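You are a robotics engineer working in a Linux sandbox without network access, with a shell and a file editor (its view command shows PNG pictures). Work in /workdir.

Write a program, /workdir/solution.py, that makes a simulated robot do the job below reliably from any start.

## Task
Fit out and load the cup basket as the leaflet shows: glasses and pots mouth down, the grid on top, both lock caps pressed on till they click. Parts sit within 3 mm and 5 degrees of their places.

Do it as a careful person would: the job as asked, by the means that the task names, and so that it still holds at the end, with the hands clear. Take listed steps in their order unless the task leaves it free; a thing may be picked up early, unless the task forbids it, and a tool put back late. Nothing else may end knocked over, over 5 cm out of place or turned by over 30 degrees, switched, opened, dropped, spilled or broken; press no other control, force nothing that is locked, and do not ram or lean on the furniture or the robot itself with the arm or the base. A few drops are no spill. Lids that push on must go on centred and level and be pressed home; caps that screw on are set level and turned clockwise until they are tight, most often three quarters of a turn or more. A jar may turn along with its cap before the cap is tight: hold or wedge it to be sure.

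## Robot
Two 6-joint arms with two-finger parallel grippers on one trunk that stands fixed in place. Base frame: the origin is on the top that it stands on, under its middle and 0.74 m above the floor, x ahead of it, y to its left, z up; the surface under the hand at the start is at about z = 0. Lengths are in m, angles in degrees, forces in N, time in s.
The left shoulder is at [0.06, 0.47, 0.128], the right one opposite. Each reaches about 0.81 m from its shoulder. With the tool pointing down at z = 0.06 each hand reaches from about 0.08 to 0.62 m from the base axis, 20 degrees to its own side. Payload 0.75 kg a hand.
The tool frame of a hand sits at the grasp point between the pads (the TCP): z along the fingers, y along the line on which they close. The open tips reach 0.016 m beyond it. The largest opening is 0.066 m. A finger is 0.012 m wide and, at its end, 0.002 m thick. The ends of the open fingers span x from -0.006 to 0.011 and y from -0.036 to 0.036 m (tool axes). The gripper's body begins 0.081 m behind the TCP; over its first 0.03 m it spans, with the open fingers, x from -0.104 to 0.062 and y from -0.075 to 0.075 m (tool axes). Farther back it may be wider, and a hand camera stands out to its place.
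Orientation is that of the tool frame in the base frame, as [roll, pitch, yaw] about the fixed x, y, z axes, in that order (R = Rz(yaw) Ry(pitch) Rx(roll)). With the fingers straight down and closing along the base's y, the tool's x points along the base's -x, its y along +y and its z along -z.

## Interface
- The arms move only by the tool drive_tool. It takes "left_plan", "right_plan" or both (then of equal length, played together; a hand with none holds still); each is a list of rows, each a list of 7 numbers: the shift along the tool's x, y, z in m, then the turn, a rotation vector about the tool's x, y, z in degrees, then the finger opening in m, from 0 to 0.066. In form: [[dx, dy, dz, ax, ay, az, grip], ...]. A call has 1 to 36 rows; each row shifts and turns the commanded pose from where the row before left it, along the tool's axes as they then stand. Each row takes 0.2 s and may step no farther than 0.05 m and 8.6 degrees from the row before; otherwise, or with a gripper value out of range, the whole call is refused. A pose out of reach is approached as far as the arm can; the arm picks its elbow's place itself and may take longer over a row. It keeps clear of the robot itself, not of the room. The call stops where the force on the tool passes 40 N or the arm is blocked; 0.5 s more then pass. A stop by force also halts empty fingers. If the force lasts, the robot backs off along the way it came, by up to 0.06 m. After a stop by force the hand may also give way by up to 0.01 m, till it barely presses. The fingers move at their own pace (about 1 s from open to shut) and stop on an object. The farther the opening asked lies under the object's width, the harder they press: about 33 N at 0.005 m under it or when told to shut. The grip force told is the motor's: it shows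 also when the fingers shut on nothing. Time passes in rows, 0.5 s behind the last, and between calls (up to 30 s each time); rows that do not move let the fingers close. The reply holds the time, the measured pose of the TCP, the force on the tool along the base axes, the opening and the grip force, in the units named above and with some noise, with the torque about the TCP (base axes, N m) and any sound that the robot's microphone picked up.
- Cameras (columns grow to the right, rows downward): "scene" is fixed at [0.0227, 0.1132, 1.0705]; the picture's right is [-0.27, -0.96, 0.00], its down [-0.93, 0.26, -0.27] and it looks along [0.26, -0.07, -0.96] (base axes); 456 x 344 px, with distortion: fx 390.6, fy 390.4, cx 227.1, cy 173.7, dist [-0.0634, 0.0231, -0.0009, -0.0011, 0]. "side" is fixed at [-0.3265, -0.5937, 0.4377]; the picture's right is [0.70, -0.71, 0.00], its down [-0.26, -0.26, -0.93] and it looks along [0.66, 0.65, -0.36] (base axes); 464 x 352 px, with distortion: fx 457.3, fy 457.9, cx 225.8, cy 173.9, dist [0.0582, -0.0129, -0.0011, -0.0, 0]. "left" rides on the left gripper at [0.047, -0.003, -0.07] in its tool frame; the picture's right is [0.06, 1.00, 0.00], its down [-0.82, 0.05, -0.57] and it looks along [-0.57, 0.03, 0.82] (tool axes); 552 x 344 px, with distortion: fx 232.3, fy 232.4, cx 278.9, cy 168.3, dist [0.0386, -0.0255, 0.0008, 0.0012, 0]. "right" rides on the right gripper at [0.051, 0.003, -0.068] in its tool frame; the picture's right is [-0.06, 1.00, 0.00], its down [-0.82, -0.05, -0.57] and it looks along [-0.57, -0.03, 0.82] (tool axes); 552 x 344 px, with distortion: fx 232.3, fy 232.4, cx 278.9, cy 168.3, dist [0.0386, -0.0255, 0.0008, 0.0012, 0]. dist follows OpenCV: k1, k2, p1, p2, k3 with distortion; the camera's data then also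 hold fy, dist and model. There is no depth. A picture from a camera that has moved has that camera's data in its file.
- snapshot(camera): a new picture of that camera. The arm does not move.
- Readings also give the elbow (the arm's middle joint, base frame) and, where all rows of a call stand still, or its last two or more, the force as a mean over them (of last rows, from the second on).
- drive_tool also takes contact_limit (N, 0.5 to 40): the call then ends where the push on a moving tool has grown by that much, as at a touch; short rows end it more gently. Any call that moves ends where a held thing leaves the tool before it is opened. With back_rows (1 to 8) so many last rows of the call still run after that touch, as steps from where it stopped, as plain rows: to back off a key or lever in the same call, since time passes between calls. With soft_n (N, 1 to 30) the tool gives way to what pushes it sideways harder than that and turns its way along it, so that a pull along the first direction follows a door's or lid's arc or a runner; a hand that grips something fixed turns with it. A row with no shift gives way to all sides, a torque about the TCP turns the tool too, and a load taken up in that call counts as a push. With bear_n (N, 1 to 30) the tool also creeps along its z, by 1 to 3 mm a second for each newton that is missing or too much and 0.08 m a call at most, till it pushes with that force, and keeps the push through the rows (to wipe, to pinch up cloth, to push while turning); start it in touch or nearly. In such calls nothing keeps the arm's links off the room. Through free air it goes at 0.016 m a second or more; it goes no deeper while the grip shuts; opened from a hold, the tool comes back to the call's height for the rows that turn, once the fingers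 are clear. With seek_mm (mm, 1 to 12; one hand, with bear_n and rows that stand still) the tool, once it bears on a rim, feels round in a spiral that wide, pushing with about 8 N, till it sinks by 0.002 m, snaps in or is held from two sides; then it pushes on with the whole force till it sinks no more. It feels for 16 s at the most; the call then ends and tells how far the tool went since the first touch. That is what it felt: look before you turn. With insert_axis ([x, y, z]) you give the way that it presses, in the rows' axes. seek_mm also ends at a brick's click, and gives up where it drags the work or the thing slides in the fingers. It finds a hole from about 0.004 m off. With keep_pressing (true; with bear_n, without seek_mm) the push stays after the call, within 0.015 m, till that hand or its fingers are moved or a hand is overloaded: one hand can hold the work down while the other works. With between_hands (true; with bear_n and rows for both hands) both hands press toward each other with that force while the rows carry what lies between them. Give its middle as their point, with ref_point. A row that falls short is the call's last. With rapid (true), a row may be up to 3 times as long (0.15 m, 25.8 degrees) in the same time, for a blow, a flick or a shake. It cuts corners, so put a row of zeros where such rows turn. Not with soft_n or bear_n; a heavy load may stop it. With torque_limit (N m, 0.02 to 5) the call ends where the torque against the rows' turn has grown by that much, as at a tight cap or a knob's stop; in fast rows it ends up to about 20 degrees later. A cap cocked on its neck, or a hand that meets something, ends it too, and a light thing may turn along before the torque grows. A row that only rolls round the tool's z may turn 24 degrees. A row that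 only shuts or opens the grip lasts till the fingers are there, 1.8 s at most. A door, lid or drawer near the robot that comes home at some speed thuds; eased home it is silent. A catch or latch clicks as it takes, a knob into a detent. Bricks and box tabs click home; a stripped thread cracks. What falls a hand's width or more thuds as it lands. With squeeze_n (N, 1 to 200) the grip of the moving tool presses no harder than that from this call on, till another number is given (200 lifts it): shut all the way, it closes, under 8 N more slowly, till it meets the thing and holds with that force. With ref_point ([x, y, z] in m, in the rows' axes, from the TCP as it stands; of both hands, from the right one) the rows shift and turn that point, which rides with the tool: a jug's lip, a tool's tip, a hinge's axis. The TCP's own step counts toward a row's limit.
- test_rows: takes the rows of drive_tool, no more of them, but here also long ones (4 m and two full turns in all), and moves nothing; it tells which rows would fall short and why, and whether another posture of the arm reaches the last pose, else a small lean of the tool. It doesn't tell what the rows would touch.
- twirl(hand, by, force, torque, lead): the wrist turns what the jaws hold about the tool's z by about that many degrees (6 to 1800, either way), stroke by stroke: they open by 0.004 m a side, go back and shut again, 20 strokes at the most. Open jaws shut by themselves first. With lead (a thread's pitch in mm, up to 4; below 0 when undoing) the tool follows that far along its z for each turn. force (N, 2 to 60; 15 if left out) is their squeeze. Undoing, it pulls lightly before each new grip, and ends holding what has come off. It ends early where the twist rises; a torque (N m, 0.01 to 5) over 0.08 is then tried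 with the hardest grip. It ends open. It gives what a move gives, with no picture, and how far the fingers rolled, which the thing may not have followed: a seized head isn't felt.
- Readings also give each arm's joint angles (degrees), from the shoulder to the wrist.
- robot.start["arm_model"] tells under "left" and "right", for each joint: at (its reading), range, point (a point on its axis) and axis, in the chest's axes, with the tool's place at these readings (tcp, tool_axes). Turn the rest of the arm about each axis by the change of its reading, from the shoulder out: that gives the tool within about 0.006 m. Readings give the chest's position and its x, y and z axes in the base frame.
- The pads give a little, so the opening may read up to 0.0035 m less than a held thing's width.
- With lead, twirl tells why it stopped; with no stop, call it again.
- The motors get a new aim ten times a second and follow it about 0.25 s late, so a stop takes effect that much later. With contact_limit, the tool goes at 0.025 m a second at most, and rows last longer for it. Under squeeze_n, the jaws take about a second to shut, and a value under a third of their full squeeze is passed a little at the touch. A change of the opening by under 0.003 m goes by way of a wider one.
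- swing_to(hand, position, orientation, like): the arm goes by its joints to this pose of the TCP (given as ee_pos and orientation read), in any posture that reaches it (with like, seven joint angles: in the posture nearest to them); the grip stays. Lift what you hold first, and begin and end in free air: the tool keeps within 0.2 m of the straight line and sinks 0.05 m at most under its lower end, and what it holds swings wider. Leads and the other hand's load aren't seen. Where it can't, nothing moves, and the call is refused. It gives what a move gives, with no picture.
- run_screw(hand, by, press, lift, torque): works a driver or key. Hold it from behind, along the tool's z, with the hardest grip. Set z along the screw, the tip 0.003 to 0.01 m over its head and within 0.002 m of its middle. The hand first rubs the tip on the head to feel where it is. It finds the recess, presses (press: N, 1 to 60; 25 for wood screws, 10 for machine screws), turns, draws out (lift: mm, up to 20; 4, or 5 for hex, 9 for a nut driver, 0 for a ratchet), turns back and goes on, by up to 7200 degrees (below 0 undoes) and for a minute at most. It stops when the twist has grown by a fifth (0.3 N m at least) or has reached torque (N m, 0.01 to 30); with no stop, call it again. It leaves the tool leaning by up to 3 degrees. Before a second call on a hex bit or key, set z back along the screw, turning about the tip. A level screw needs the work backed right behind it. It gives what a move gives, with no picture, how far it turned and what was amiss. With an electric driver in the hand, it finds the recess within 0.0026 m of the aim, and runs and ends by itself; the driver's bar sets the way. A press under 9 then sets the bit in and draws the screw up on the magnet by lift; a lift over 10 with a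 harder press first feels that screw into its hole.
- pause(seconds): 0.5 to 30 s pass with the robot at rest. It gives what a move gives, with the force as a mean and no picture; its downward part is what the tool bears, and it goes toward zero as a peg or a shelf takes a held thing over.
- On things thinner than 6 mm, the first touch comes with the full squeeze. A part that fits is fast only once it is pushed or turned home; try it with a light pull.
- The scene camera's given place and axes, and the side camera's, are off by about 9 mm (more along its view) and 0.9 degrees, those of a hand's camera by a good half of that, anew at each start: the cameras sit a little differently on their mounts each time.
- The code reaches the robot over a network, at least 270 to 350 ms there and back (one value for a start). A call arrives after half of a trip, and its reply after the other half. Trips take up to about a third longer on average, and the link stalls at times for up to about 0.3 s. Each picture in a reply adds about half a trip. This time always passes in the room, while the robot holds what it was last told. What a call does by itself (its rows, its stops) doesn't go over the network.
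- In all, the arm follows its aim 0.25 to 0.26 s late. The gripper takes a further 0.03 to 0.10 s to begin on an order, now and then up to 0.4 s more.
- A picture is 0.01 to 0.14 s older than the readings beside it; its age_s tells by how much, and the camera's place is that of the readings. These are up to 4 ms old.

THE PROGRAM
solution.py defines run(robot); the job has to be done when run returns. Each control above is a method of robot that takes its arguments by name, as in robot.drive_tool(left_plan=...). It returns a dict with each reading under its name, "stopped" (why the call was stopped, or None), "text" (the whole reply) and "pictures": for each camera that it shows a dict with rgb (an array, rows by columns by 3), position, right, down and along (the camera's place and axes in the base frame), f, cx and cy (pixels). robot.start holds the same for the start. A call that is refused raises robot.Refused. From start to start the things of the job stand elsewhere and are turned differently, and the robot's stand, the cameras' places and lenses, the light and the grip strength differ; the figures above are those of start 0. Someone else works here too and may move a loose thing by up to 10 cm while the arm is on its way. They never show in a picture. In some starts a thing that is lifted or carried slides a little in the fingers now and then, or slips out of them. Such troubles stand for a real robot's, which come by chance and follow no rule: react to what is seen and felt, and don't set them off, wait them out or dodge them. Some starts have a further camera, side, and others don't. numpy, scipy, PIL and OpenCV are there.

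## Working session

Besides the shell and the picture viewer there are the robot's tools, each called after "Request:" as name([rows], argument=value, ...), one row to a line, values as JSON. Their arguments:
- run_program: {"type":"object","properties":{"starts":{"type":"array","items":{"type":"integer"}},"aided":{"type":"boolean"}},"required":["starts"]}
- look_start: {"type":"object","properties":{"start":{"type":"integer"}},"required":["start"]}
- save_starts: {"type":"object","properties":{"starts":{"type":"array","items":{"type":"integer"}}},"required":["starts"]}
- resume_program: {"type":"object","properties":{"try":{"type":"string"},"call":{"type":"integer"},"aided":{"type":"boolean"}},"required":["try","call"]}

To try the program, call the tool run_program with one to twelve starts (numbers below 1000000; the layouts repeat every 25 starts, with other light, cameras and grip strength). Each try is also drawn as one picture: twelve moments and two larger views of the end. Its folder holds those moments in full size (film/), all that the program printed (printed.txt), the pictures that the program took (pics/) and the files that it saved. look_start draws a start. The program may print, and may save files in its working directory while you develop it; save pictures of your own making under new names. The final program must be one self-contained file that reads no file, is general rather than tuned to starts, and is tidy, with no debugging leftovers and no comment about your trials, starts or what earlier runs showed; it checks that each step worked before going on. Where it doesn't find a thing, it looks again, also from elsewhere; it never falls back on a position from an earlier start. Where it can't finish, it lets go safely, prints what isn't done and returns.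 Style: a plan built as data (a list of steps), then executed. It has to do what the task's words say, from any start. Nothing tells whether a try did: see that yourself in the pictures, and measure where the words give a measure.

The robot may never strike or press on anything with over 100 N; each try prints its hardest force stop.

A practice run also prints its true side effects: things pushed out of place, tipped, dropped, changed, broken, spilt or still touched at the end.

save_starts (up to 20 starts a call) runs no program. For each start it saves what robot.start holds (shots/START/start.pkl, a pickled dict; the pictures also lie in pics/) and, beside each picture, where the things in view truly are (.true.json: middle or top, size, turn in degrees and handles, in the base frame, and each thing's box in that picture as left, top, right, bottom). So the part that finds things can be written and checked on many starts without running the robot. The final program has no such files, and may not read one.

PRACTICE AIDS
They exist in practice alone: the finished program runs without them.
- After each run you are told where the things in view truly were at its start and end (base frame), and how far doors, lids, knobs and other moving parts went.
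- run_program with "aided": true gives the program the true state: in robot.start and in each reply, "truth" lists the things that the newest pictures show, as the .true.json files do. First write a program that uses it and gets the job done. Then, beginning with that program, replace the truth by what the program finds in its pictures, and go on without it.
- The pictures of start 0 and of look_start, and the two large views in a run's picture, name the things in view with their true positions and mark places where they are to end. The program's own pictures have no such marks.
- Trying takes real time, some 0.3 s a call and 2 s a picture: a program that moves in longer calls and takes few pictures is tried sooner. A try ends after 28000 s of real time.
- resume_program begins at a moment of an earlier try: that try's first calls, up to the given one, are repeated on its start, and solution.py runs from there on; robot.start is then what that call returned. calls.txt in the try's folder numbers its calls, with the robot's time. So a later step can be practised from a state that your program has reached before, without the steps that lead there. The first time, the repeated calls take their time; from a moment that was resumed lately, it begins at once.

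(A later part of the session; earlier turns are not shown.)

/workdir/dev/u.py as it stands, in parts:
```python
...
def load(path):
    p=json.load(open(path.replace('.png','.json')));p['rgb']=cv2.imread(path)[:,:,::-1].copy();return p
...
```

```bash
cd /workdir && cat src/g_job.py; cat dev/dbg.py; cat dev/w.py dev/ed.py
```

```text
# ---------------------------------------------------------------- the job

# A part and its place in the basket, whose x runs from post to post and whose y points to the back row.
Step = namedtuple('Step', 'shape x y z turn')

PLAN = (
    [Step(LONG_DIVIDER, 0, y, FLOOR, 0) for y in (32, -32)]
    + [Step(CROSS_DIVIDER, x, 0, FLOOR, 90) for x in (34, -34)]
    + [Step(CREAM_POT, x, 64, FLOOR, 0) for x in (-68, 0, 68)]
    + [Step(SAUCE_POT, x, 0, FLOOR, 0) for x in (-68, 0, 68)]
    + [Step(GLASS, x, -64, FLOOR, 0) for x in (-68, 0, 68)]
    + [Step(GRID, 0, 0, POST_TOP, 0)]
    + [Step(CAP, x, 0, POST_TOP + GRID_PLATE, 0) for x in (-PIN_X, PIN_X)])

Move = namedtuple('Move', 'cost arm thing take leave')


def place_of(step):
    return shift(step.x, step.y, step.z) @ turn(Z, step.turn)


class Job(Bench):
    """Takes the parts to their places."""

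    def best_move(self, things, goal):
        """The easiest way for one arm to take one of the things to the goal; None if there is none."""
        shape, moves = things[0].shape, []
        for thing in things:
            cloud = cloud_of([other for other in self.standing() if other is not thing])
            for arm, (cost, grip) in itertools.product(self.arms, grips_of(shape)):
                take = best_hold(arm, shape, thing.frame, grip, cloud, taking=True)
                leave = take and best_hold(arm, shape, goal, grip, cloud, taking=False)
                if leave:
                    moves.append(Move(cost + take.cost + leave.cost, arm, thing, take, leave))
        return min(moves, key=lambda move: move.cost, default=None)

    def relay_move(self, things, goal):
        """A move to a free spot of the table from which the goal can be reached; None if there is none."""
        shape, cloud = things[0].shape, cloud_of(self.standing())
        spots = [Thing(shape, shift(x, y, TABLE)) for x, y in lattice(range(110, 480, 30), range(-210, 211, 30))]
        for spot in sorted(spots, key=lambda spot: norm(spot.frame[:2, 3] - (200, 0))):
            if clearance([spot], cloud) > 30 and self.best_move([spot], goal):
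                move = self.best_move(things, spot.frame)
                if move:
                    return move
        return None

    def watch(self, move):
        """Set the other hand where it sees the basket and is out of the way of this move."""
        take, leave = (hold.frame @ hold.tool for hold in (move.take, move.leave))
        shape, hand = move.thing.shape, hand_shape(round(WIDE))
        reserved = [Thing(hand, tool) for tool in (take, take @ LOOK_BACK, leave, shift(z=60) @ leave, shift(z=120) @ leave)]
        reserved.append(Thing(shape, shift(z=SAFE_HEIGHT - move.leave.frame[2, 3]) @ move.leave.frame))
        heading = bearing(move.leave.frame[:, 1]) if shape in DIVIDERS else None
        watcher = self.other(move.arm)
        tool = viewpoint(watcher, carry(self.basket.frame, 45 * Z), 290, 46, self.standing() + reserved, heading)
        if norm(to_twist(inv(watcher.tool) @ tool) / (1, 1, 1, 5, 5, 5)) > 25:
            if apart(move.arm.tool, self.basket.frame) < 300:
                self.rest(move.arm)
            self.go(watcher, tool)

    def pick(self, arm, thing, hold):
        shape, grip = thing.shape, thing.shape.grip
        self.go(arm, hold.frame @ hold.tool @ LOOK_BACK)
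        self.loose.remove(thing)
        first = arm.snap()
        thing = fit([first], shape, best_of([first], shape, nudged(hold.frame, 12, 9, 1)), STANDING, self.standing())
        if thing.quality < 0.5:
            raise Trouble(f'the {shape.name} is not where it was')
        self.loose.append(thing)
        above = shift(z=shape.height - carry(hold.tool, PAD)[2] + 14)
        arm.opening = grip.opening
        arm.settle(above @ thing.frame @ hold.tool, 3, pace=14)
        self.loose.remove(thing)
        shot = arm.snap()
        thing = fit([first, shot], shape, thing.frame, STANDING, self.standing(), spans=(8, 5, 3, 2))
        thing = fit([shot], shape, thing.frame, np.divide(STANDING, 10), self.standing(), spans=(3, 2))
        if thing.quality < 0.4:
            raise Trouble(f'the {shape.name} is not where it was')
        arm.settle(above @ thing.frame @ hold.tool, 1.5)
        arm.settle(thing.frame @ hold.tool, 1.0)
        arm.grip(0)
        if not -5 < arm.width - grip.width < 3 or arm.width < 0.4:
            raise Trouble(f'the fingers missed the {shape.name}')
        held = inv(arm.tool) @ thing.frame
        arm.load = Thing(shape, shift(*(carry(held, carry(hold.tool, PAD)) - PAD) * (1, 0, 1)) @ inv(hold.tool))
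        arm.creep(shift(z=grip.entry + 4) @ arm.tool, pace=6)

    def measure_load(self, arm, at_basket=True):
        """Find anew how the part sits in the fingers."""
        shape = arm.load.shape
        pad = arm.tool @ shift(*PAD)
        frames = [twisted(pad, np.array([x, 0, z, 0, angle, 0])) @ shift(*-PAD) @ arm.load.frame for x, z, angle
                  in lattice(np.r_[0:7:1.5, -6:0:1.5], np.r_[0:10:1.5, -6:0:1.5], np.r_[0:181:20, -180:0:20])]
        slack, pivot = (2, 0.3, 2, 8, 40, 0.01 if isinstance(shape, Round) else 8), carry(inv(arm.load.frame), PAD)
        if at_basket:
            found = self.measure(arm, shape, lambda: frames, slack, pivot)
        else:
            shots = [arm.snap()]
            found = fit(shots, shape, best_of(shots, shape, frames, lead=2), slack, spans=(5, 3, 2), pivot=pivot)
        if found.quality < 0.4:
            raise Trouble(f'the {shape.name} is not made out in the fingers')
        arm.load.frame = inv(arm.tool) @ found.frame

    def miss(self, arm, place):
        """How far the load lies from a pose in the basket, as a twist."""
        return to_twist(inv(self.basket.frame @ place) @ arm.tool @ arm.load.frame)

    def put(self, arm, place):
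        """Lower the load into its place in the basket."""
        shape, grip = arm.load.shape, arm.load.shape.grip

        def tool_at(height):
            return self.basket.frame @ shift(z=height) @ place @ inv(arm.load.frame)

        self.go(arm, tool_at(grip.entry + 24))
        self.measure_load(arm)
        for _ in range(4):
            arm.settle(tool_at(grip.entry + 4), 0.6, arm.load.frame[:3, 3])
            self.measure_load(arm)
            miss = self.miss(arm, place)
            if np.all(abs(miss[:2]) + (0, abs(miss[5]) * shape.radius / 1000) < grip.play):
                break
        if shape in CUPS:
            arm.settle(tool_at(5), 0.6, arm.load.frame[:3, 3])
        else:
            arm.creep(tool_at(grip.entry - 8), pace=2)
        self.measure_load(arm)
        miss = self.miss(arm, place)
        if miss[2] + abs(miss[4]) * shape.radius / 1000 > grip.entry - 3:
            raise Trouble(f'the {shape.name} does not go in')
        arm.creep(tool_at(-1.5), pace=3)

    def set_down(self, arm, frame):
        """Stand the load on the table."""
        shape = arm.load.shape
        self.go(arm, shift(z=40) @ frame @ inv(arm.load.frame))
        self.measure_load(arm, at_basket=False)
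        arm.settle(shift(z=10) @ frame @ inv(arm.load.frame), 2)
        arm.creep(shift(z=-4) @ frame @ inv(arm.load.frame), pace=2)
        self.let_go(arm)
        self.loose.append(Thing(shape, frame))

    def let_go(self, arm):
        grip = arm.load.shape.grip
        arm.load = None
        arm.grip(grip.width + RELEASE)
        arm.creep(shift(z=45) @ arm.tool, pace=7)
        arm.grip(WIDE)

    def check(self, arm, step):
        """Measure the part in its place."""
        found = self.measure(arm, step.shape, lambda: nudged(self.basket.frame @ place_of(step), 6, 6, 1.5),
                             (2, 2, 2, 20, 20, 20))
        self.fitted[step] = Thing(step.shape, inv(self.basket.frame) @ found.frame, found.quality)

    def do(self, step):
        if not any(thing.shape is step.shape for thing in self.loose):
            self.survey()
        things = [thing for thing in self.loose if thing.shape is step.shape]
        if not things:
            raise Trouble(f'no {step.shape.name} is found')
        self.basket.frame = levelled(self.basket.frame, TABLE)
        move = self.best_move(things, self.basket.frame @ place_of(step))
        if move is None:
            move = isinstance(step.shape, Round) and self.relay_move(things, self.basket.frame @ place_of(step))
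            if not move:
                raise Trouble(f'the {step.shape.name} is out of reach')
            self.rest(self.other(move.arm))
            self.pick(move.arm, move.thing, move.take)
            self.set_down(move.arm, move.leave.frame)
            return self.do(step)
        place = inv(self.basket.frame) @ move.leave.frame
        self.watch(move)
        self.pick(move.arm, move.thing, move.take)
        self.put(move.arm, place)
        self.let_go(move.arm)
        self.check(move.arm, step)


def run(robot):
    job = Job(robot)
    job.calibrate()
    for step in PLAN:
        job.do(step)
import os, pickle, time, traceback
np.set_printoptions(precision=1, suppress=True, linewidth=200)
_L = open('log.txt', 'w'); _T = [0]; _SH = []; _FITS = []
def log(*a): print('%4.0f' % _T[0], *a, file=_L, flush=True)
def _xy(T): return np.r_[T[:3, 3], bearing(T[:, 0]), tilt(T)]
def wrap(cls, name, before=None, after=None):
    f = cls[name] if isinstance(cls, dict) else getattr(cls, name, None)
    if f is None: return
    def g(*a, **k):
        if before: before(*a, **k)
        r = f(*a, **k)
        if after: after(r, *a, **k)
        return r
    if isinstance(cls, dict): cls[name] = g
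    else: setattr(cls, name, g)
def _note(r, s, reply):
    _T[0] = reply.get('time', _T[0]); s.force = np.array(reply[s.name + '_force'])
    for l in reply.get('text', '').split('\n'):
        if any(w in l for w in ('sound', 'click', 'thud', 'heard')): log('HEARD', s.name, l[:200])
    if reply.get('stopped'): log('STOP', s.name, reply['stopped'], _xy(s.tool), s.force, s.width)
wrap(Arm, 'note', after=_note)
def _shot(r, s, picture, frame=None):
    s.n = len(_SH); _SH.append({k: v for k, v in picture.items() if k != 'rgb'}); os.makedirs('sh', exist_ok=True)
    cv2.imwrite(f'sh/{s.n}.jpg', picture['rgb'][:, :, ::-1], [cv2.IMWRITE_JPEG_QUALITY, 97, cv2.IMWRITE_JPEG_SAMPLING_FACTOR, cv2.IMWRITE_JPEG_SAMPLING_FACTOR_444])
    _SH[-1]['frame'] = s.frame
wrap(Shot, '__init__', after=_shot)
wrap(Arm, 'shot_of', after=lambda r, s, p: _SH[r.n].update(arm=s.name, mount=s.mount, width=s.width, joints=s.joints))
def _ser(ts): return [(t.shape.name, t.frame.copy(), t.shape.boxes if t.shape.name == 'hand' else None) for t in ts]
def _fit(r, sightings, slack, spans):
    who = [f.name for f in traceback.extract_stack()[:-1] if f.name not in ('g', '<listcomp>', '<genexpr>', '<lambda>', 'fit', 'measure')][-1]
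    nm = lambda s: 'rim' if s is BASKET_RIM else s.name
    _FITS.append(dict(who=who, t=_T[0], slack=slack, S=[(s.n, s.frame.copy(), _ser(list(s.covers) + list(c)), nm(shape), at(r[0] * 0), at(r[0]), a, b) for (s, shape, at, c), a, b in zip(sightings, r[1], r[2])]))
    if who not in ('basket_guesses',) and not (who == 'track_basket' and len(spans) == 2):
        log('    fit#%d' % (len(_FITS) - 1), who, ' '.join('%s[%d] %d/%d' % (x[3], x[0], x[6], x[7]) for x in _FITS[-1]['S']), r[0] if slack[0] > .01 else '')
wrap(globals(), 'adjust', after=_fit)
wrap(Trouble, '__init__', before=lambda s, m: (log('TROUBLE', m), print('%.0f' % _T[0], m[:90])))
wrap(Arm, 'settle', after=lambda r, s, tool, *a, **k: log('   settle', s.name, to_twist(inv(tool) @ s.tool), 'F', s.force))
wrap(Arm, 'grip', after=lambda r, s, o: log('   grip', s.name, o, '%.1f' % s.width, 'F', s.force))
wrap(Bench, 'go', before=lambda s, a, t: log('   go', a.name, t[:3, 3], np.degrees(a.inverse(t)).round()))
wrap(Bench, 'calibrate', after=lambda r, s: log('CAL', [(1000 * a.offsets).round() for a in s.arms], _xy(s.basket.frame), 'leaflet', _xy(s.leaflet.frame), s.scene_error[:2, 3]))
wrap(Bench, 'survey', after=lambda r, s, *a: log('MAP', '; '.join('%s %s %.2f' % (t.shape.name, _xy(t.frame)[:4].round(), t.quality) for t in s.loose), 'missing', [m.name for m in s.missing()]))
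wrap(Job, 'do', before=lambda s, st: log('STEP', st.shape.name, st[1:], 'cpu %.0f' % time.process_time()))
wrap(Job, 'pick', before=lambda s, a, t, h: log('  pick', a.name, _xy(t.frame), 'lean %.0f' % (180 - tilt(h.tool)), 'at', carry(h.tool, PAD), 'cost %.1f' % h.cost))
wrap(Job, 'miss', after=lambda r, s, a, p: log('  miss', r, 'F', a.force, 'pad', carry(inv(a.load.frame), PAD), 'w %.1f' % a.width))
wrap(Job, 'check', after=lambda r, s, a, st: st in s.fitted and log('  CHECK', st.shape.name, to_twist(inv(place_of(st)) @ s.fitted[st].frame), 'q%.2f' % s.fitted[st].quality))
_run = run
def run(robot):
    try: _run(robot)
    except Exception: log(traceback.format_exc()); print('' if 'Trouble' in traceback.format_exc()[-200:] else traceback.format_exc()[-350:])
    finally:
        pickle.dump((_SH, _FITS), open('fits.pkl', 'wb')); print('end t=%.0f cpu=%.0f shots=%d' % (_T[0], time.process_time(), len(_SH)))
import sys,time;sys.path.insert(0,'/workdir/dev')
import os;os.environ['OPENBLAS_NUM_THREADS']='1'
from u import pickle,json,glob,mont,snaps,zoom,plot
from lib import *
np.set_printoptions(precision=2,suppress=True,linewidth=170)
def over(shot,things,k=1.5,flip=True,covers=(),text=True,im=None):
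    im=im if im is not None else cv2.resize(shot.picture['rgb'],None,fx=k,fy=k,interpolation=cv2.INTER_CUBIC);L=[]
    for t in things:
        P,u,n=shot.trace(t.shape,t.frame,covers)
        if not len(P): continue
        o=shot.edge_offsets(t.shape.colour,u,n,1.5)
        for (x,y),e in zip(u,o): cv2.circle(im,(int((x+.5)*k*16-8),int((y+.5)*k*16-8)),10,(0,255,0) if abs(e)<.8 else (255,0,255),-1,cv2.LINE_AA,4)
        L.append((u.mean(0)*k,'%s %.2f'%(t.shape.name[:5],t.quality)))
    if flip: im=im[::-1,::-1].copy()
    for c,s in L if text else (): cv2.putText(im,s,tuple(int(v) for v in (np.array(im.shape[1::-1])-c if flip else c)),0,.45,(255,255,0),1)
    return im
def xyy(T): return np.r_[T[:3,3],bearing(T[:,0]),tilt(T)]
def shots006(s,idx):
    st=pickle.load(open(f'shots/{s}/start.pkl','rb'));C=pickle.load(open('dev/cal.pkl','rb'))
    class R: start=st
    S=snaps(f'006_start{s}');out=[]
    for i in idx:
        A=Arm(R,S[i]['cam']);A.mount,A.offsets,b=C[s,A.name];A.note(S[i]['read']);sh=A.shot_of(S[i]);sh.basket=Thing(BASKET,b);sh.arm=A;out.append(sh)
    return out
import lib as _lib
SHAPES={v.name:v for k,v in vars(_lib).items() if isinstance(v,Shape) and k!='BASKET_RIM'};SHAPES['rim']=BASKET_RIM
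def _things(L): return [Thing(Shape('hand',b) if b is not None else SHAPES[n],f) for n,f,b in L]
class Run:
    def __init__(s,name):
        s.d=glob.glob(f'runs/{name}')[-1] if '_' in name else name;s.SH,s.F=pickle.load(open(s.d+'/fits.pkl','rb'))
    def shot(s,n,frame=None,covers=()):
        m=s.SH[n];p=dict(m,rgb=cv2.imread(f'{s.d}/sh/{n}.jpg')[:,:,::-1].copy());sh=Shot(p,m['frame'] if frame is None else frame);sh.n=n
        if 'mount' in m: sh.tool=sh.frame@inv(m['mount']);sh.block_fingers(sh.tool,m['width'])
        sh.covers=_things(covers);return sh
    def fit(s,i):
        "list of (shot with covers, shape, guess, frame)"
        return [(s.shot(*x[:3]),SHAPES[x[3]],x[4],x[5]) for x in s.F[i]['S']]
    def ims(s,i,k=1.4,guess=False):
        D={}
        for sh,shape,g,f in s.fit(i): D[sh.n]=over(sh,[Thing(shape,g if guess else f)],k,text=False,flip=False,im=D.get(sh.n))
        for n in D:
            D[n]=D[n][::-1,::-1].copy();cv2.putText(D[n],'%s #%d sh%d'%(s.d[5:],i,n),(4,16),0,.5,(255,255,0),1)
        return list(D.values())
def sub(f,*pairs):
    import glob
    p=glob.glob(f'/workdir/src/{f}_*.py')[0] if len(f)==1 else f;s=open(p).read()
    for a,b in zip(pairs[::2],pairs[1::2]):
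        if isinstance(a,tuple):
            assert s.count(a[0])==1,(s.count(a[0]),a[0]);i=s.index(a[0]);j=s.index(a[1],i+1);s=s[:i]+b+s[j:]
        else:
            assert s.count(a)==1,(s.count(a),a);s=s.replace(a,b)
    open(p,'w').write(s)
```

```bash
cd /workdir && ls runs | tail -20; ls runs/019_start0 runs/019_start0/film; tail -60 runs/019_start0/log.txt | cut -c1-190; cat dev/build.py dev/t1.py dev/show.py tl py
```

```text
015_start7
016_start0
016_start3
016_start7
017_start0
017_start3
017_start4
017_start5
018_start0
018_start14
018_start3
018_start4
018_start5
018_start9
019_start0
019_start14
019_start3
019_start4
019_start5
019_start9
runs/019_start0:
calls.txt
film
film.png
fits.pkl
log.txt
pics
printed.txt
sh
solution.py

runs/019_start0/film:
00_0s.png
01_35s.png
02_66s.png
03_104s.png
04_157s.png
05_199s.png
06_281s.png
07_351s.png
08_483s.png
09_667s.png
10_744s.png
11_865s.png
 843     fit#504 track_basket basket[176] 123/155 [-1.6  0.1  0.3  9.7  4.6  6.9]
 843     fit#506 sight_basket rim[176] 117/138 
 843     fit#508 track_basket basket[176] 2/9 [ 0.3  0.  -2.7 -0.5 -2.5 -0.1]
 843     fit#510 sight_basket rim[176] 2/9 
 843     fit#512 track_basket basket[176] 0/0 [0. 0. 0. 0. 0. 0.]
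 843     fit#514 sight_basket rim[176] 0/0 
 843     fit#516 track_basket basket[176] 3/6 [ 0.2 -0.  -1.8 -0.2 -1.7 -0. ]
 843     fit#518 sight_basket rim[176] 0/3 
 843     fit#520 track_basket basket[176] 0/7 [0. 0. 0. 0. 0. 0.]
 843     fit#522 sight_basket rim[176] 2/12 
 843     fit#523 track_basket basket[177] 0/0 [0. 0. 0. 0. 0. 0.]
 843     fit#525 measure_load basket[177] 0/0 grid[177] 154/158 grid[176] 349/461 [ 0.   0.2  0.2 -0.   5.5 -0.3 -0.  -0.   0.  -0.1 -0.1  0.2]
 843   miss [-0.3  0.1 24.2 -0.2 -4.3  0.7] F [ 3.  -4.  -1.9] pad [ 2.4  0.  25.4] w 13.3
 851     fit#526 track_basket basket[178] 102/127 [-2.7  0.  -0.3 15.2  5.3  3. ]
 851     fit#528 sight_basket rim[178] 92/115 
 851     fit#530 track_basket basket[178] 4/4 [ 0.2 -0.  -1.5 -0.5 -1.7 -0.1]
 851     fit#532 sight_basket rim[178] 4/4 
 851     fit#534 track_basket basket[178] 4/4 [ 0.2  0.  -1.6  0.1 -1.8  0. ]
 851     fit#536 sight_basket rim[178] 4/4 
 851     fit#538 track_basket basket[178] 14/40 [ -1.2  -3.1  -2.5 -12.9   3.2  -1.2]
 851     fit#540 sight_basket rim[178] 9/65 
 851     fit#542 track_basket basket[178] 4/4 [ 0.2  0.  -1.6  0.  -1.8  0. ]
 851     fit#544 sight_basket rim[178] 4/4 
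 851     fit#545 track_basket basket[179] 0/0 [0. 0. 0. 0. 0. 0.]
 851     fit#547 measure_load basket[179] 0/0 grid[179] 155/157 grid[178] 353/458 [-0.8  0.7  0.5  6.9  2.  -4.4 -0.   0.1  0.  -0.6 -0.3  0.1]
 851   miss [ 0.6  0.8 11.5 -6.9  2.   6.2] F [0.2 0.3 0.2] pad [ 2.4 -0.  25.4] w 13.3
 859    grip left 19.0 19.3 F [ 4.  -6.   0.5]
 864    grip left 66.0 66.0 F [ 2.4 -5.5 -0.2]
 864     fit#548 track_basket basket[180] 99/243 [ -3.5  -0.   -2.4  21.1 -11.8  -2.1]
 864     fit#550 sight_basket rim[180] 90/226 
 864     fit#552 track_basket basket[180] 94/212 [ 2.5  0.8  0.1  0.5 -0.9 -1.1]
 864     fit#554 sight_basket rim[180] 84/178 
 864     fit#556 track_basket basket[180] 125/281 [-2.3  0.5 -0.6  3.2  4.   3.2]
 864     fit#558 sight_basket rim[180] 120/231 
 864     fit#560 track_basket basket[180] 98/282 [ 0.7  2.5 -0.1  0.7 -0.1  1.3]
 864     fit#562 sight_basket rim[180] 89/223 
 864     fit#564 track_basket basket[180] 123/304 [ 0.7 -0.7  0.7  1.2 -1.2 -0. ]
 864     fit#566 sight_basket rim[180] 113/266 
 864 TROUBLE the basket is not made out
 864 Traceback (most recent call last):
  File "solution.py", line 1341, in run
    try: _run(robot)
         ~~~~^^^^^^^
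  File "solution.py", line 1291, in run
    job.do(step)
    ~~~~~~^^^^^^
  File "solution.py", line 1304, in g
    r = f(*a, **k)
  File "solution.py", line 1284, in do
    self.check(move.arm, step)
    ~~~~~~~~~~^^^^^^^^^^^^^^^^
  File "solution.py", line 1304, in g
    r = f(*a, **k)
  File "solution.py", line 1259, in check
    found = self.measure(arm, step.shape, lambda: nudged(self.basket.frame @ place_of(step), 6, 6, 1.5),
                         (2, 2, 2, 20, 20, 20))
  File "solution.py", line 967, in measure
    raise Trouble('the basket is not made out')
<run_path>.Trouble: the basket is not made out

import glob,sys
s=''.join(open(f).read() for f in sorted(glob.glob('/workdir/src/*.py'))).rstrip()+'\n'
open('/workdir/dev/lib.py','w').write(s)
for f in sys.argv[1:]: s+='\n\n'+open(f'/workdir/dev/{f}.py').read()
open('/workdir/solution.py','w').write(s)
PLAN[:] = PLAN[:5]
# show.py [k=1.4] [c=2] run fit fit sN ... run2 ...
from w import *
ims=[];k=1.4;c=2
for a in sys.argv[1:]:
    if a[:2]=='k=': k=float(a[2:])
    elif a[:2]=='c=': c=int(a[2:])
    elif '_' in a: R=Run(a)
    elif a[0]=='s':
        im=cv2.resize(R.shot(int(a[1:])).picture['rgb'][::-1,::-1],None,fx=k,fy=k,interpolation=cv2.INTER_CUBIC);cv2.putText(im,R.d[5:]+' '+a,(4,16),0,.5,(255,255,0),1);ims.append(im)
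    else: ims+=R.ims(int(a),k)
mont(ims,'v/a.png',c)
#!/bin/bash
# tl run n : last n log lines before the end
sed '/Traceback/,$d' /workdir/runs/$1/log.txt | tail -${2:-10} | cut -c1-${3:-170}
#!/bin/bash
cd /workdir; PYTHONPATH=$PYTHONPATH:/workdir/dev OPENBLAS_NUM_THREADS=1 exec python3 "$@"
```

View /workdir/start0/pics/000_side.png

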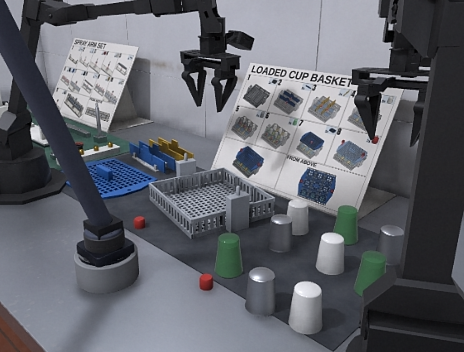

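```bash
cd /workdir && ./py dev/show.py k=1.3 c=2 019_start0 s176 s177 s178 s179 s180 s175 && tail -22 runs/019_start0/calls.txt | cut -c1-150
```

```text
497 828.3 s drive_tool
498 830.2 s drive_tool
499 834.3 s drive_tool
500 834.7 s snapshot
501 835.3 s snapshot
502 837.4 s drive_tool
503 837.9 s snapshot
504 838.5 s snapshot
505 839.8 s drive_tool
506 840.9 s drive_tool
507 842.0 s drive_tool
508 843.2 s drive_tool
509 843.6 s snapshot
510 848.1 s snapshot
511 850.9 s drive_tool
512 851.3 s snapshot
513 855.4 s snapshot
514 857.7 s drive_tool
515 859.4 s drive_tool
516 861.8 s drive_tool
517 864.0 s drive_tool
518 864.4 s snapshot
```

View /workdir/v/a.png

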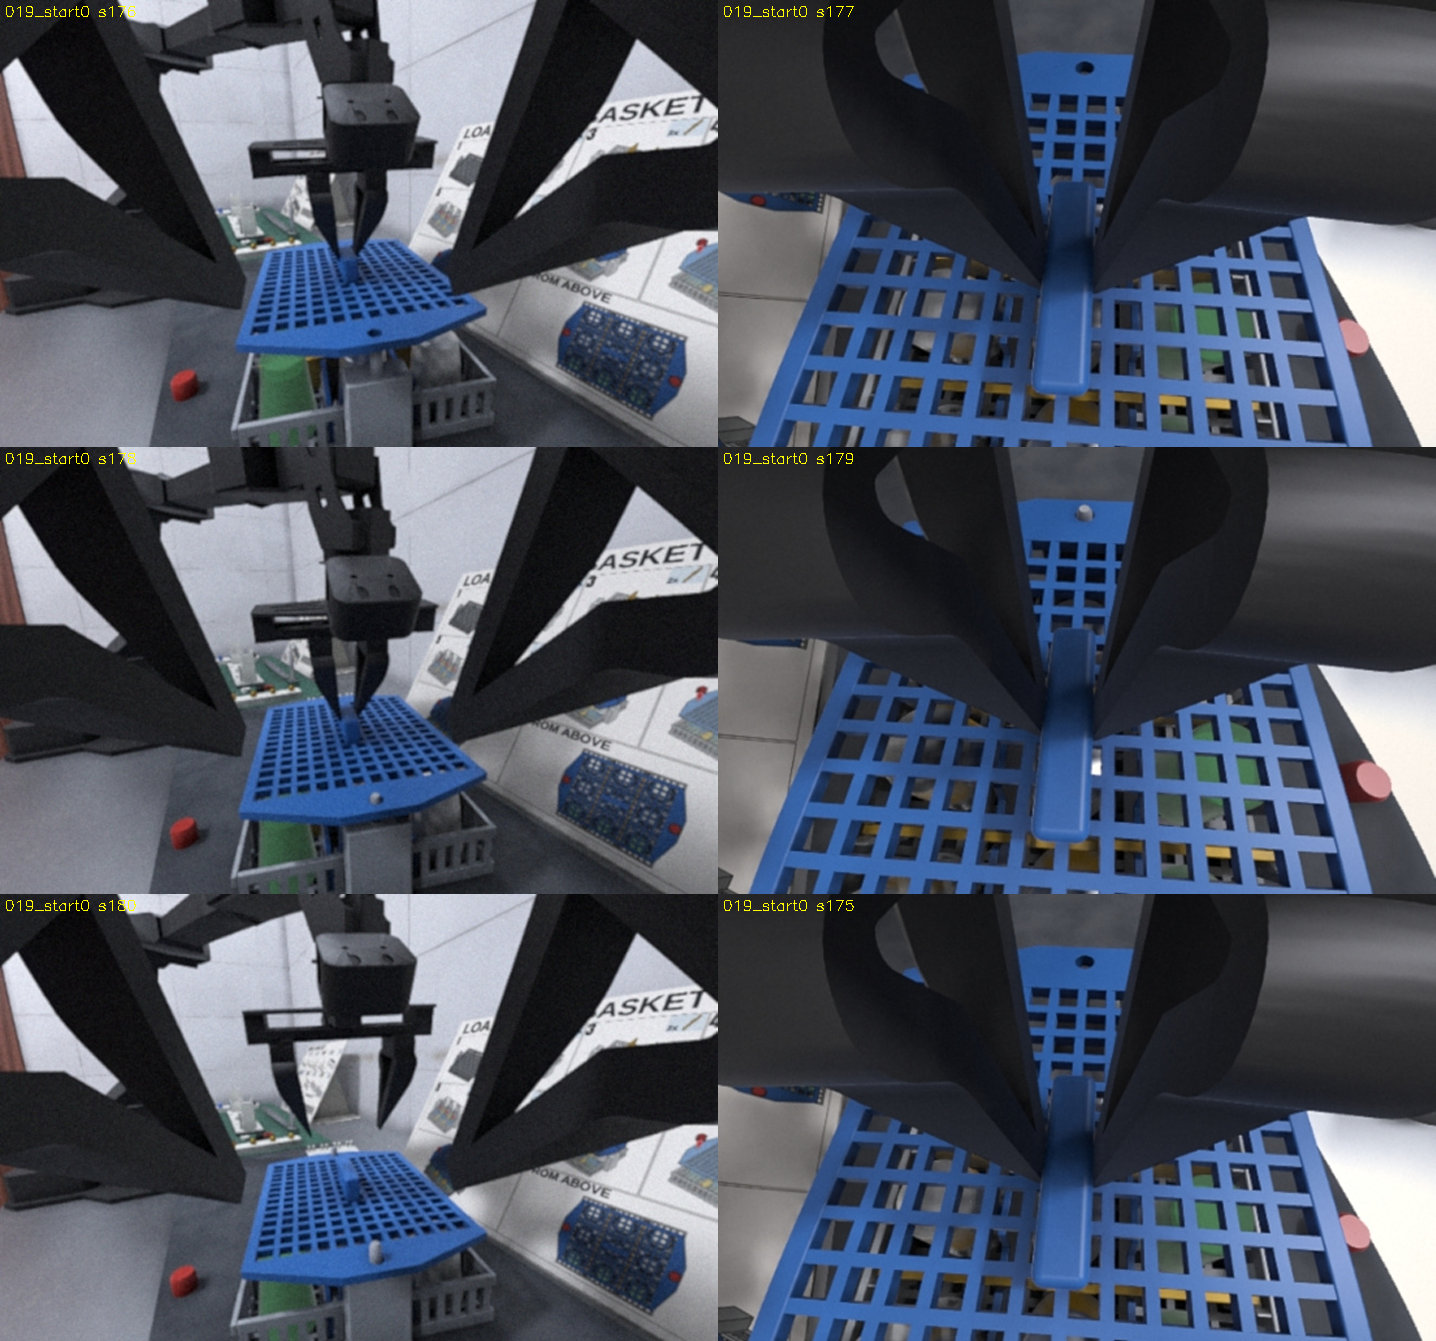

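```bash
cd /workdir && grep -h "grip .* 0 " runs/019_start*/log.txt | awk '{print $5}' | sort -n | uniq -c | tr '\n' ';'; echo; grep -h "HEARD\|STOP" runs/01[5-9]*/log.txt | cut -c1-220 | head -20; ls shots/0/pics; python3 -c "
import json
d=json.load(open('shots/0/pics/000_scene.true.json'))
for t in (d if isinstance(d,list) else d.get('things',d)): print(str(t)[:230])
"; ls dev shots
```

```text
      1 2.8;      4 3.0;      6 3.1;      3 3.2;      4 3.4;      1 13.3;      1 35.8;      1 35.9;      1 37.2;      1 37.7;      1 38.2;      1 38.5;      1 38.6;      3 39.0;      3 39.4;      2 40.0;
000_left.json
000_left.png
000_right.json
000_right.png
000_scene.json
000_scene.png
000_side.json
000_side.png
dev:
an_servo.py
bask.pkl
bask.py
build.py
cal.pkl
cal10.py
cupcal.py
dbg.py
ed.py
ex_head.py
fing.py
fit0.py
geo0.py
grid.py
kid.py
kid2.pkl
kid2.py
kid3.py
kin0.py
lib.py
mounts.pkl
s10.pkl
show.py
t.py
t1.py
t_cal.py
t_det.py
t_mount.py
t_servo.py
t_v.py
u.py
w.py

shots:
0
1
10
11
12
13
14
15
16
17
18
19
2
3
4
5
6
7
8
9Traceback (most recent call last):
  File "<string>", line 3, in <module>
    d=json.load(open('shots/0/pics/000_scene.true.json'))
                ~~~~^^^^^^^^^^^^^^^^^^^^^^^^^^^^^^^^^^^^
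FileNotFoundError: [Errno 2] No such file or directory: 'shots/0/pics/000_scene.true.json'
```

```bash
cd /workdir && ls shots/*/pics/*.true.json | wc -l; ls shots/10/pics; python3 -c "
import json
d=json.load(open('shots/10/pics/000_scene.true.json'))
for t in (d if isinstance(d,list) else d.get('things',d)): print(str(t)[:200])
"; grep -h "MAP\|CAL" runs/019_start0/log.txt | cut -c1-900; ./py dev/show.py k=1.3 c=2 019_start0 s28 s29 s30 s31 s32 s33
```

```text
4
000_left.json
000_left.png
000_left.true.json
000_right.json
000_right.png
000_right.true.json
000_scene.json
000_scene.png
000_scene.true.json
000_side.json
000_side.png
000_side.true.json
{'name': 'cup basket', 'centre': [0.384, 0.018, 0.048], 'size': [0.244, 0.196, 0.092], 'yaw': 93.0, 'tilt': 0, 'foot_top_z': [0.002, 0.094], 'box': [174, 142, 247, 220]}
{'name': 'long divider', 'centre': [0.462, 0.312, 0.03], 'size': [0.198, 0.004, 0.046], 'yaw': -105.0, 'tilt': 0, 'foot_top_z': [0.007, 0.053], 'box': [197, 245, 205, 309]}
{'name': 'cross divider', 'centre': [0.52, 0.296, 0.03], 'size': [0.186, 0.004, 0.046], 'yaw': -105.0, 'tilt': 0, 'foot_top_z': [0.007, 0.053], 'box': [178, 245, 187, 305]}
{'name': 'long divider', 'centre': [0.491, 0.304, 0.03], 'size': [0.198, 0.004, 0.046], 'yaw': -105.0, 'tilt': 0, 'foot_top_z': [0.007, 0.053], 'box': [187, 244, 196, 308]}
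{'name': 'cross divider', 'centre': [0.549, 0.288, 0.03], 'size': [0.186, 0.004, 0.046], 'yaw': -105.0, 'tilt': 0, 'foot_top_z': [0.007, 0.053], 'box': [168, 244, 178, 304]}
{'name': 'shot glass', 'centre': [0.229, -0.075, 0.033], 'size': [0.048, 0.046, 0.062], 'yaw': 57.0, 'tilt': 180, 'foot_top_z': [0.002, 0.064], 'box': [244, 139, 258, 156]}
{'name': 'shot glass', 'centre': [0.38, -0.351, 0.033], 'size': [0.048, 0.046, 0.062], 'yaw': 88.0, 'tilt': 180, 'foot_top_z': [0.002, 0.064], 'box': [187, 69, 201, 89]}
{'name': 'shot glass', 'centre': [0.478, -0.257, 0.033], 'size': [0.048, 0.046, 0.062], 'yaw': 90.0, 'tilt': 180, 'foot_top_z': [0.002, 0.064], 'box': [163, 99, 178, 118]}
{'name': 'sauce pot', 'centre': [0.244, -0.225, 0.03], 'size': [0.048, 0.046, 0.056], 'yaw': 68.0, 'tilt': 180, 'foot_top_z': [0.002, 0.058], 'box': [231, 98, 245, 115]}
{'name': 'sauce pot', 'centre': [0.395, -0.191, 0.03], 'size': [0.048, 0.046, 0.056], 'yaw': 85.0, 'tilt': 180, 'foot_top_z': [0.002, 0.058], 'box': [190, 114, 205, 132]}
{'name': 'sauce pot', 'centre': [0.488, -0.343, 0.03], 'size': [0.048, 0.046, 0.056], 'yaw': 57.0, 'tilt': 180, 'foot_top_z': [0.002, 0.058], 'box': [156, 77, 171, 95]}
{'name': 'cream pot', 'centre': [0.266, -0.368, 0.031], 'size': [0.048, 0.046, 0.058], 'yaw': 63.0, 'tilt': 180, 'foot_top_z': [0.002, 0.06], 'box': [219, 64, 232, 79]}
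{'name': 'cream pot', 'centre': [0.367, -0.271, 0.031], 'size': [0.048, 0.046, 0.058], 'yaw': 99.0, 'tilt': 180, 'foot_top_z': [0.002, 0.06], 'box': [194, 91, 208, 109]}
{'name': 'cream pot', 'centre': [0.468, -0.164, 0.031], 'size': [0.048, 0.046, 0.058], 'yaw': 116.0, 'tilt': 180, 'foot_top_z': [0.002, 0.06], 'box': [170, 125, 184, 143]}
{'name': 'cover grid', 'centre': [0.257, 0.328, 0.017], 'size': [0.248, 0.176, 0.03], 'yaw': -3.0, 'tilt': 0, 'foot_top_z': [0.002, 0.032], 'box': [226, 241, 305, 302]}
{'name': 'lock cap', 'centre': [0.232, -0.294, 0.011], 'size': [0.022, 0.022, 0.018], 'yaw': -75.0, 'tilt': 0, 'foot_top_z': [0.002, 0.02], 'box': [235, 85, 241, 93]}
  69 CAL [array([-21.,  -3.,   1.,  13., -39.,  78.]), array([ -2.,  -5.,  -1., -26.,  35.,  41.])] [ 293.2   61.2   -3.6 -105.7    0.4] leaflet [449.5   6.2   0.    0.   30. ] [  3. -12.]
 108 MAP lock cap [137. 100.   2.  -0.] 0.76; shot glass [ 260. -334.    1.   -0.] 0.76; shot glass [ 147. -135.    1.   -0.] 0.79; cream pot [ 126. -305.    2.   -0.] 0.91; sauce pot [ 272. -149.   -1.    0.] 0.86; sauce pot [ 112. -235.   -1.    0.] 0.60; lock cap [  90. -142.    0.   -0.] 0.60; shot glass [ 377. -222.    3.   -0.] 0.93; cream pot [ 342. -136.    2.   -0.] 0.93; cream pot [ 274. -253.    1.   -0.] 0.98; sauce pot [ 370. -311.   -1.   -0.] 0.83; long divider [365. 378.   7.  80.] 0.96; long divider [394. 372.   8.  80.] 0.81; cross divider [425. 367.   4.  80.] 0.82; cross divider [455. 361.   3.  80.] 0.81; grid [229. 368.   3.  86.] 0.97 missing []
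```

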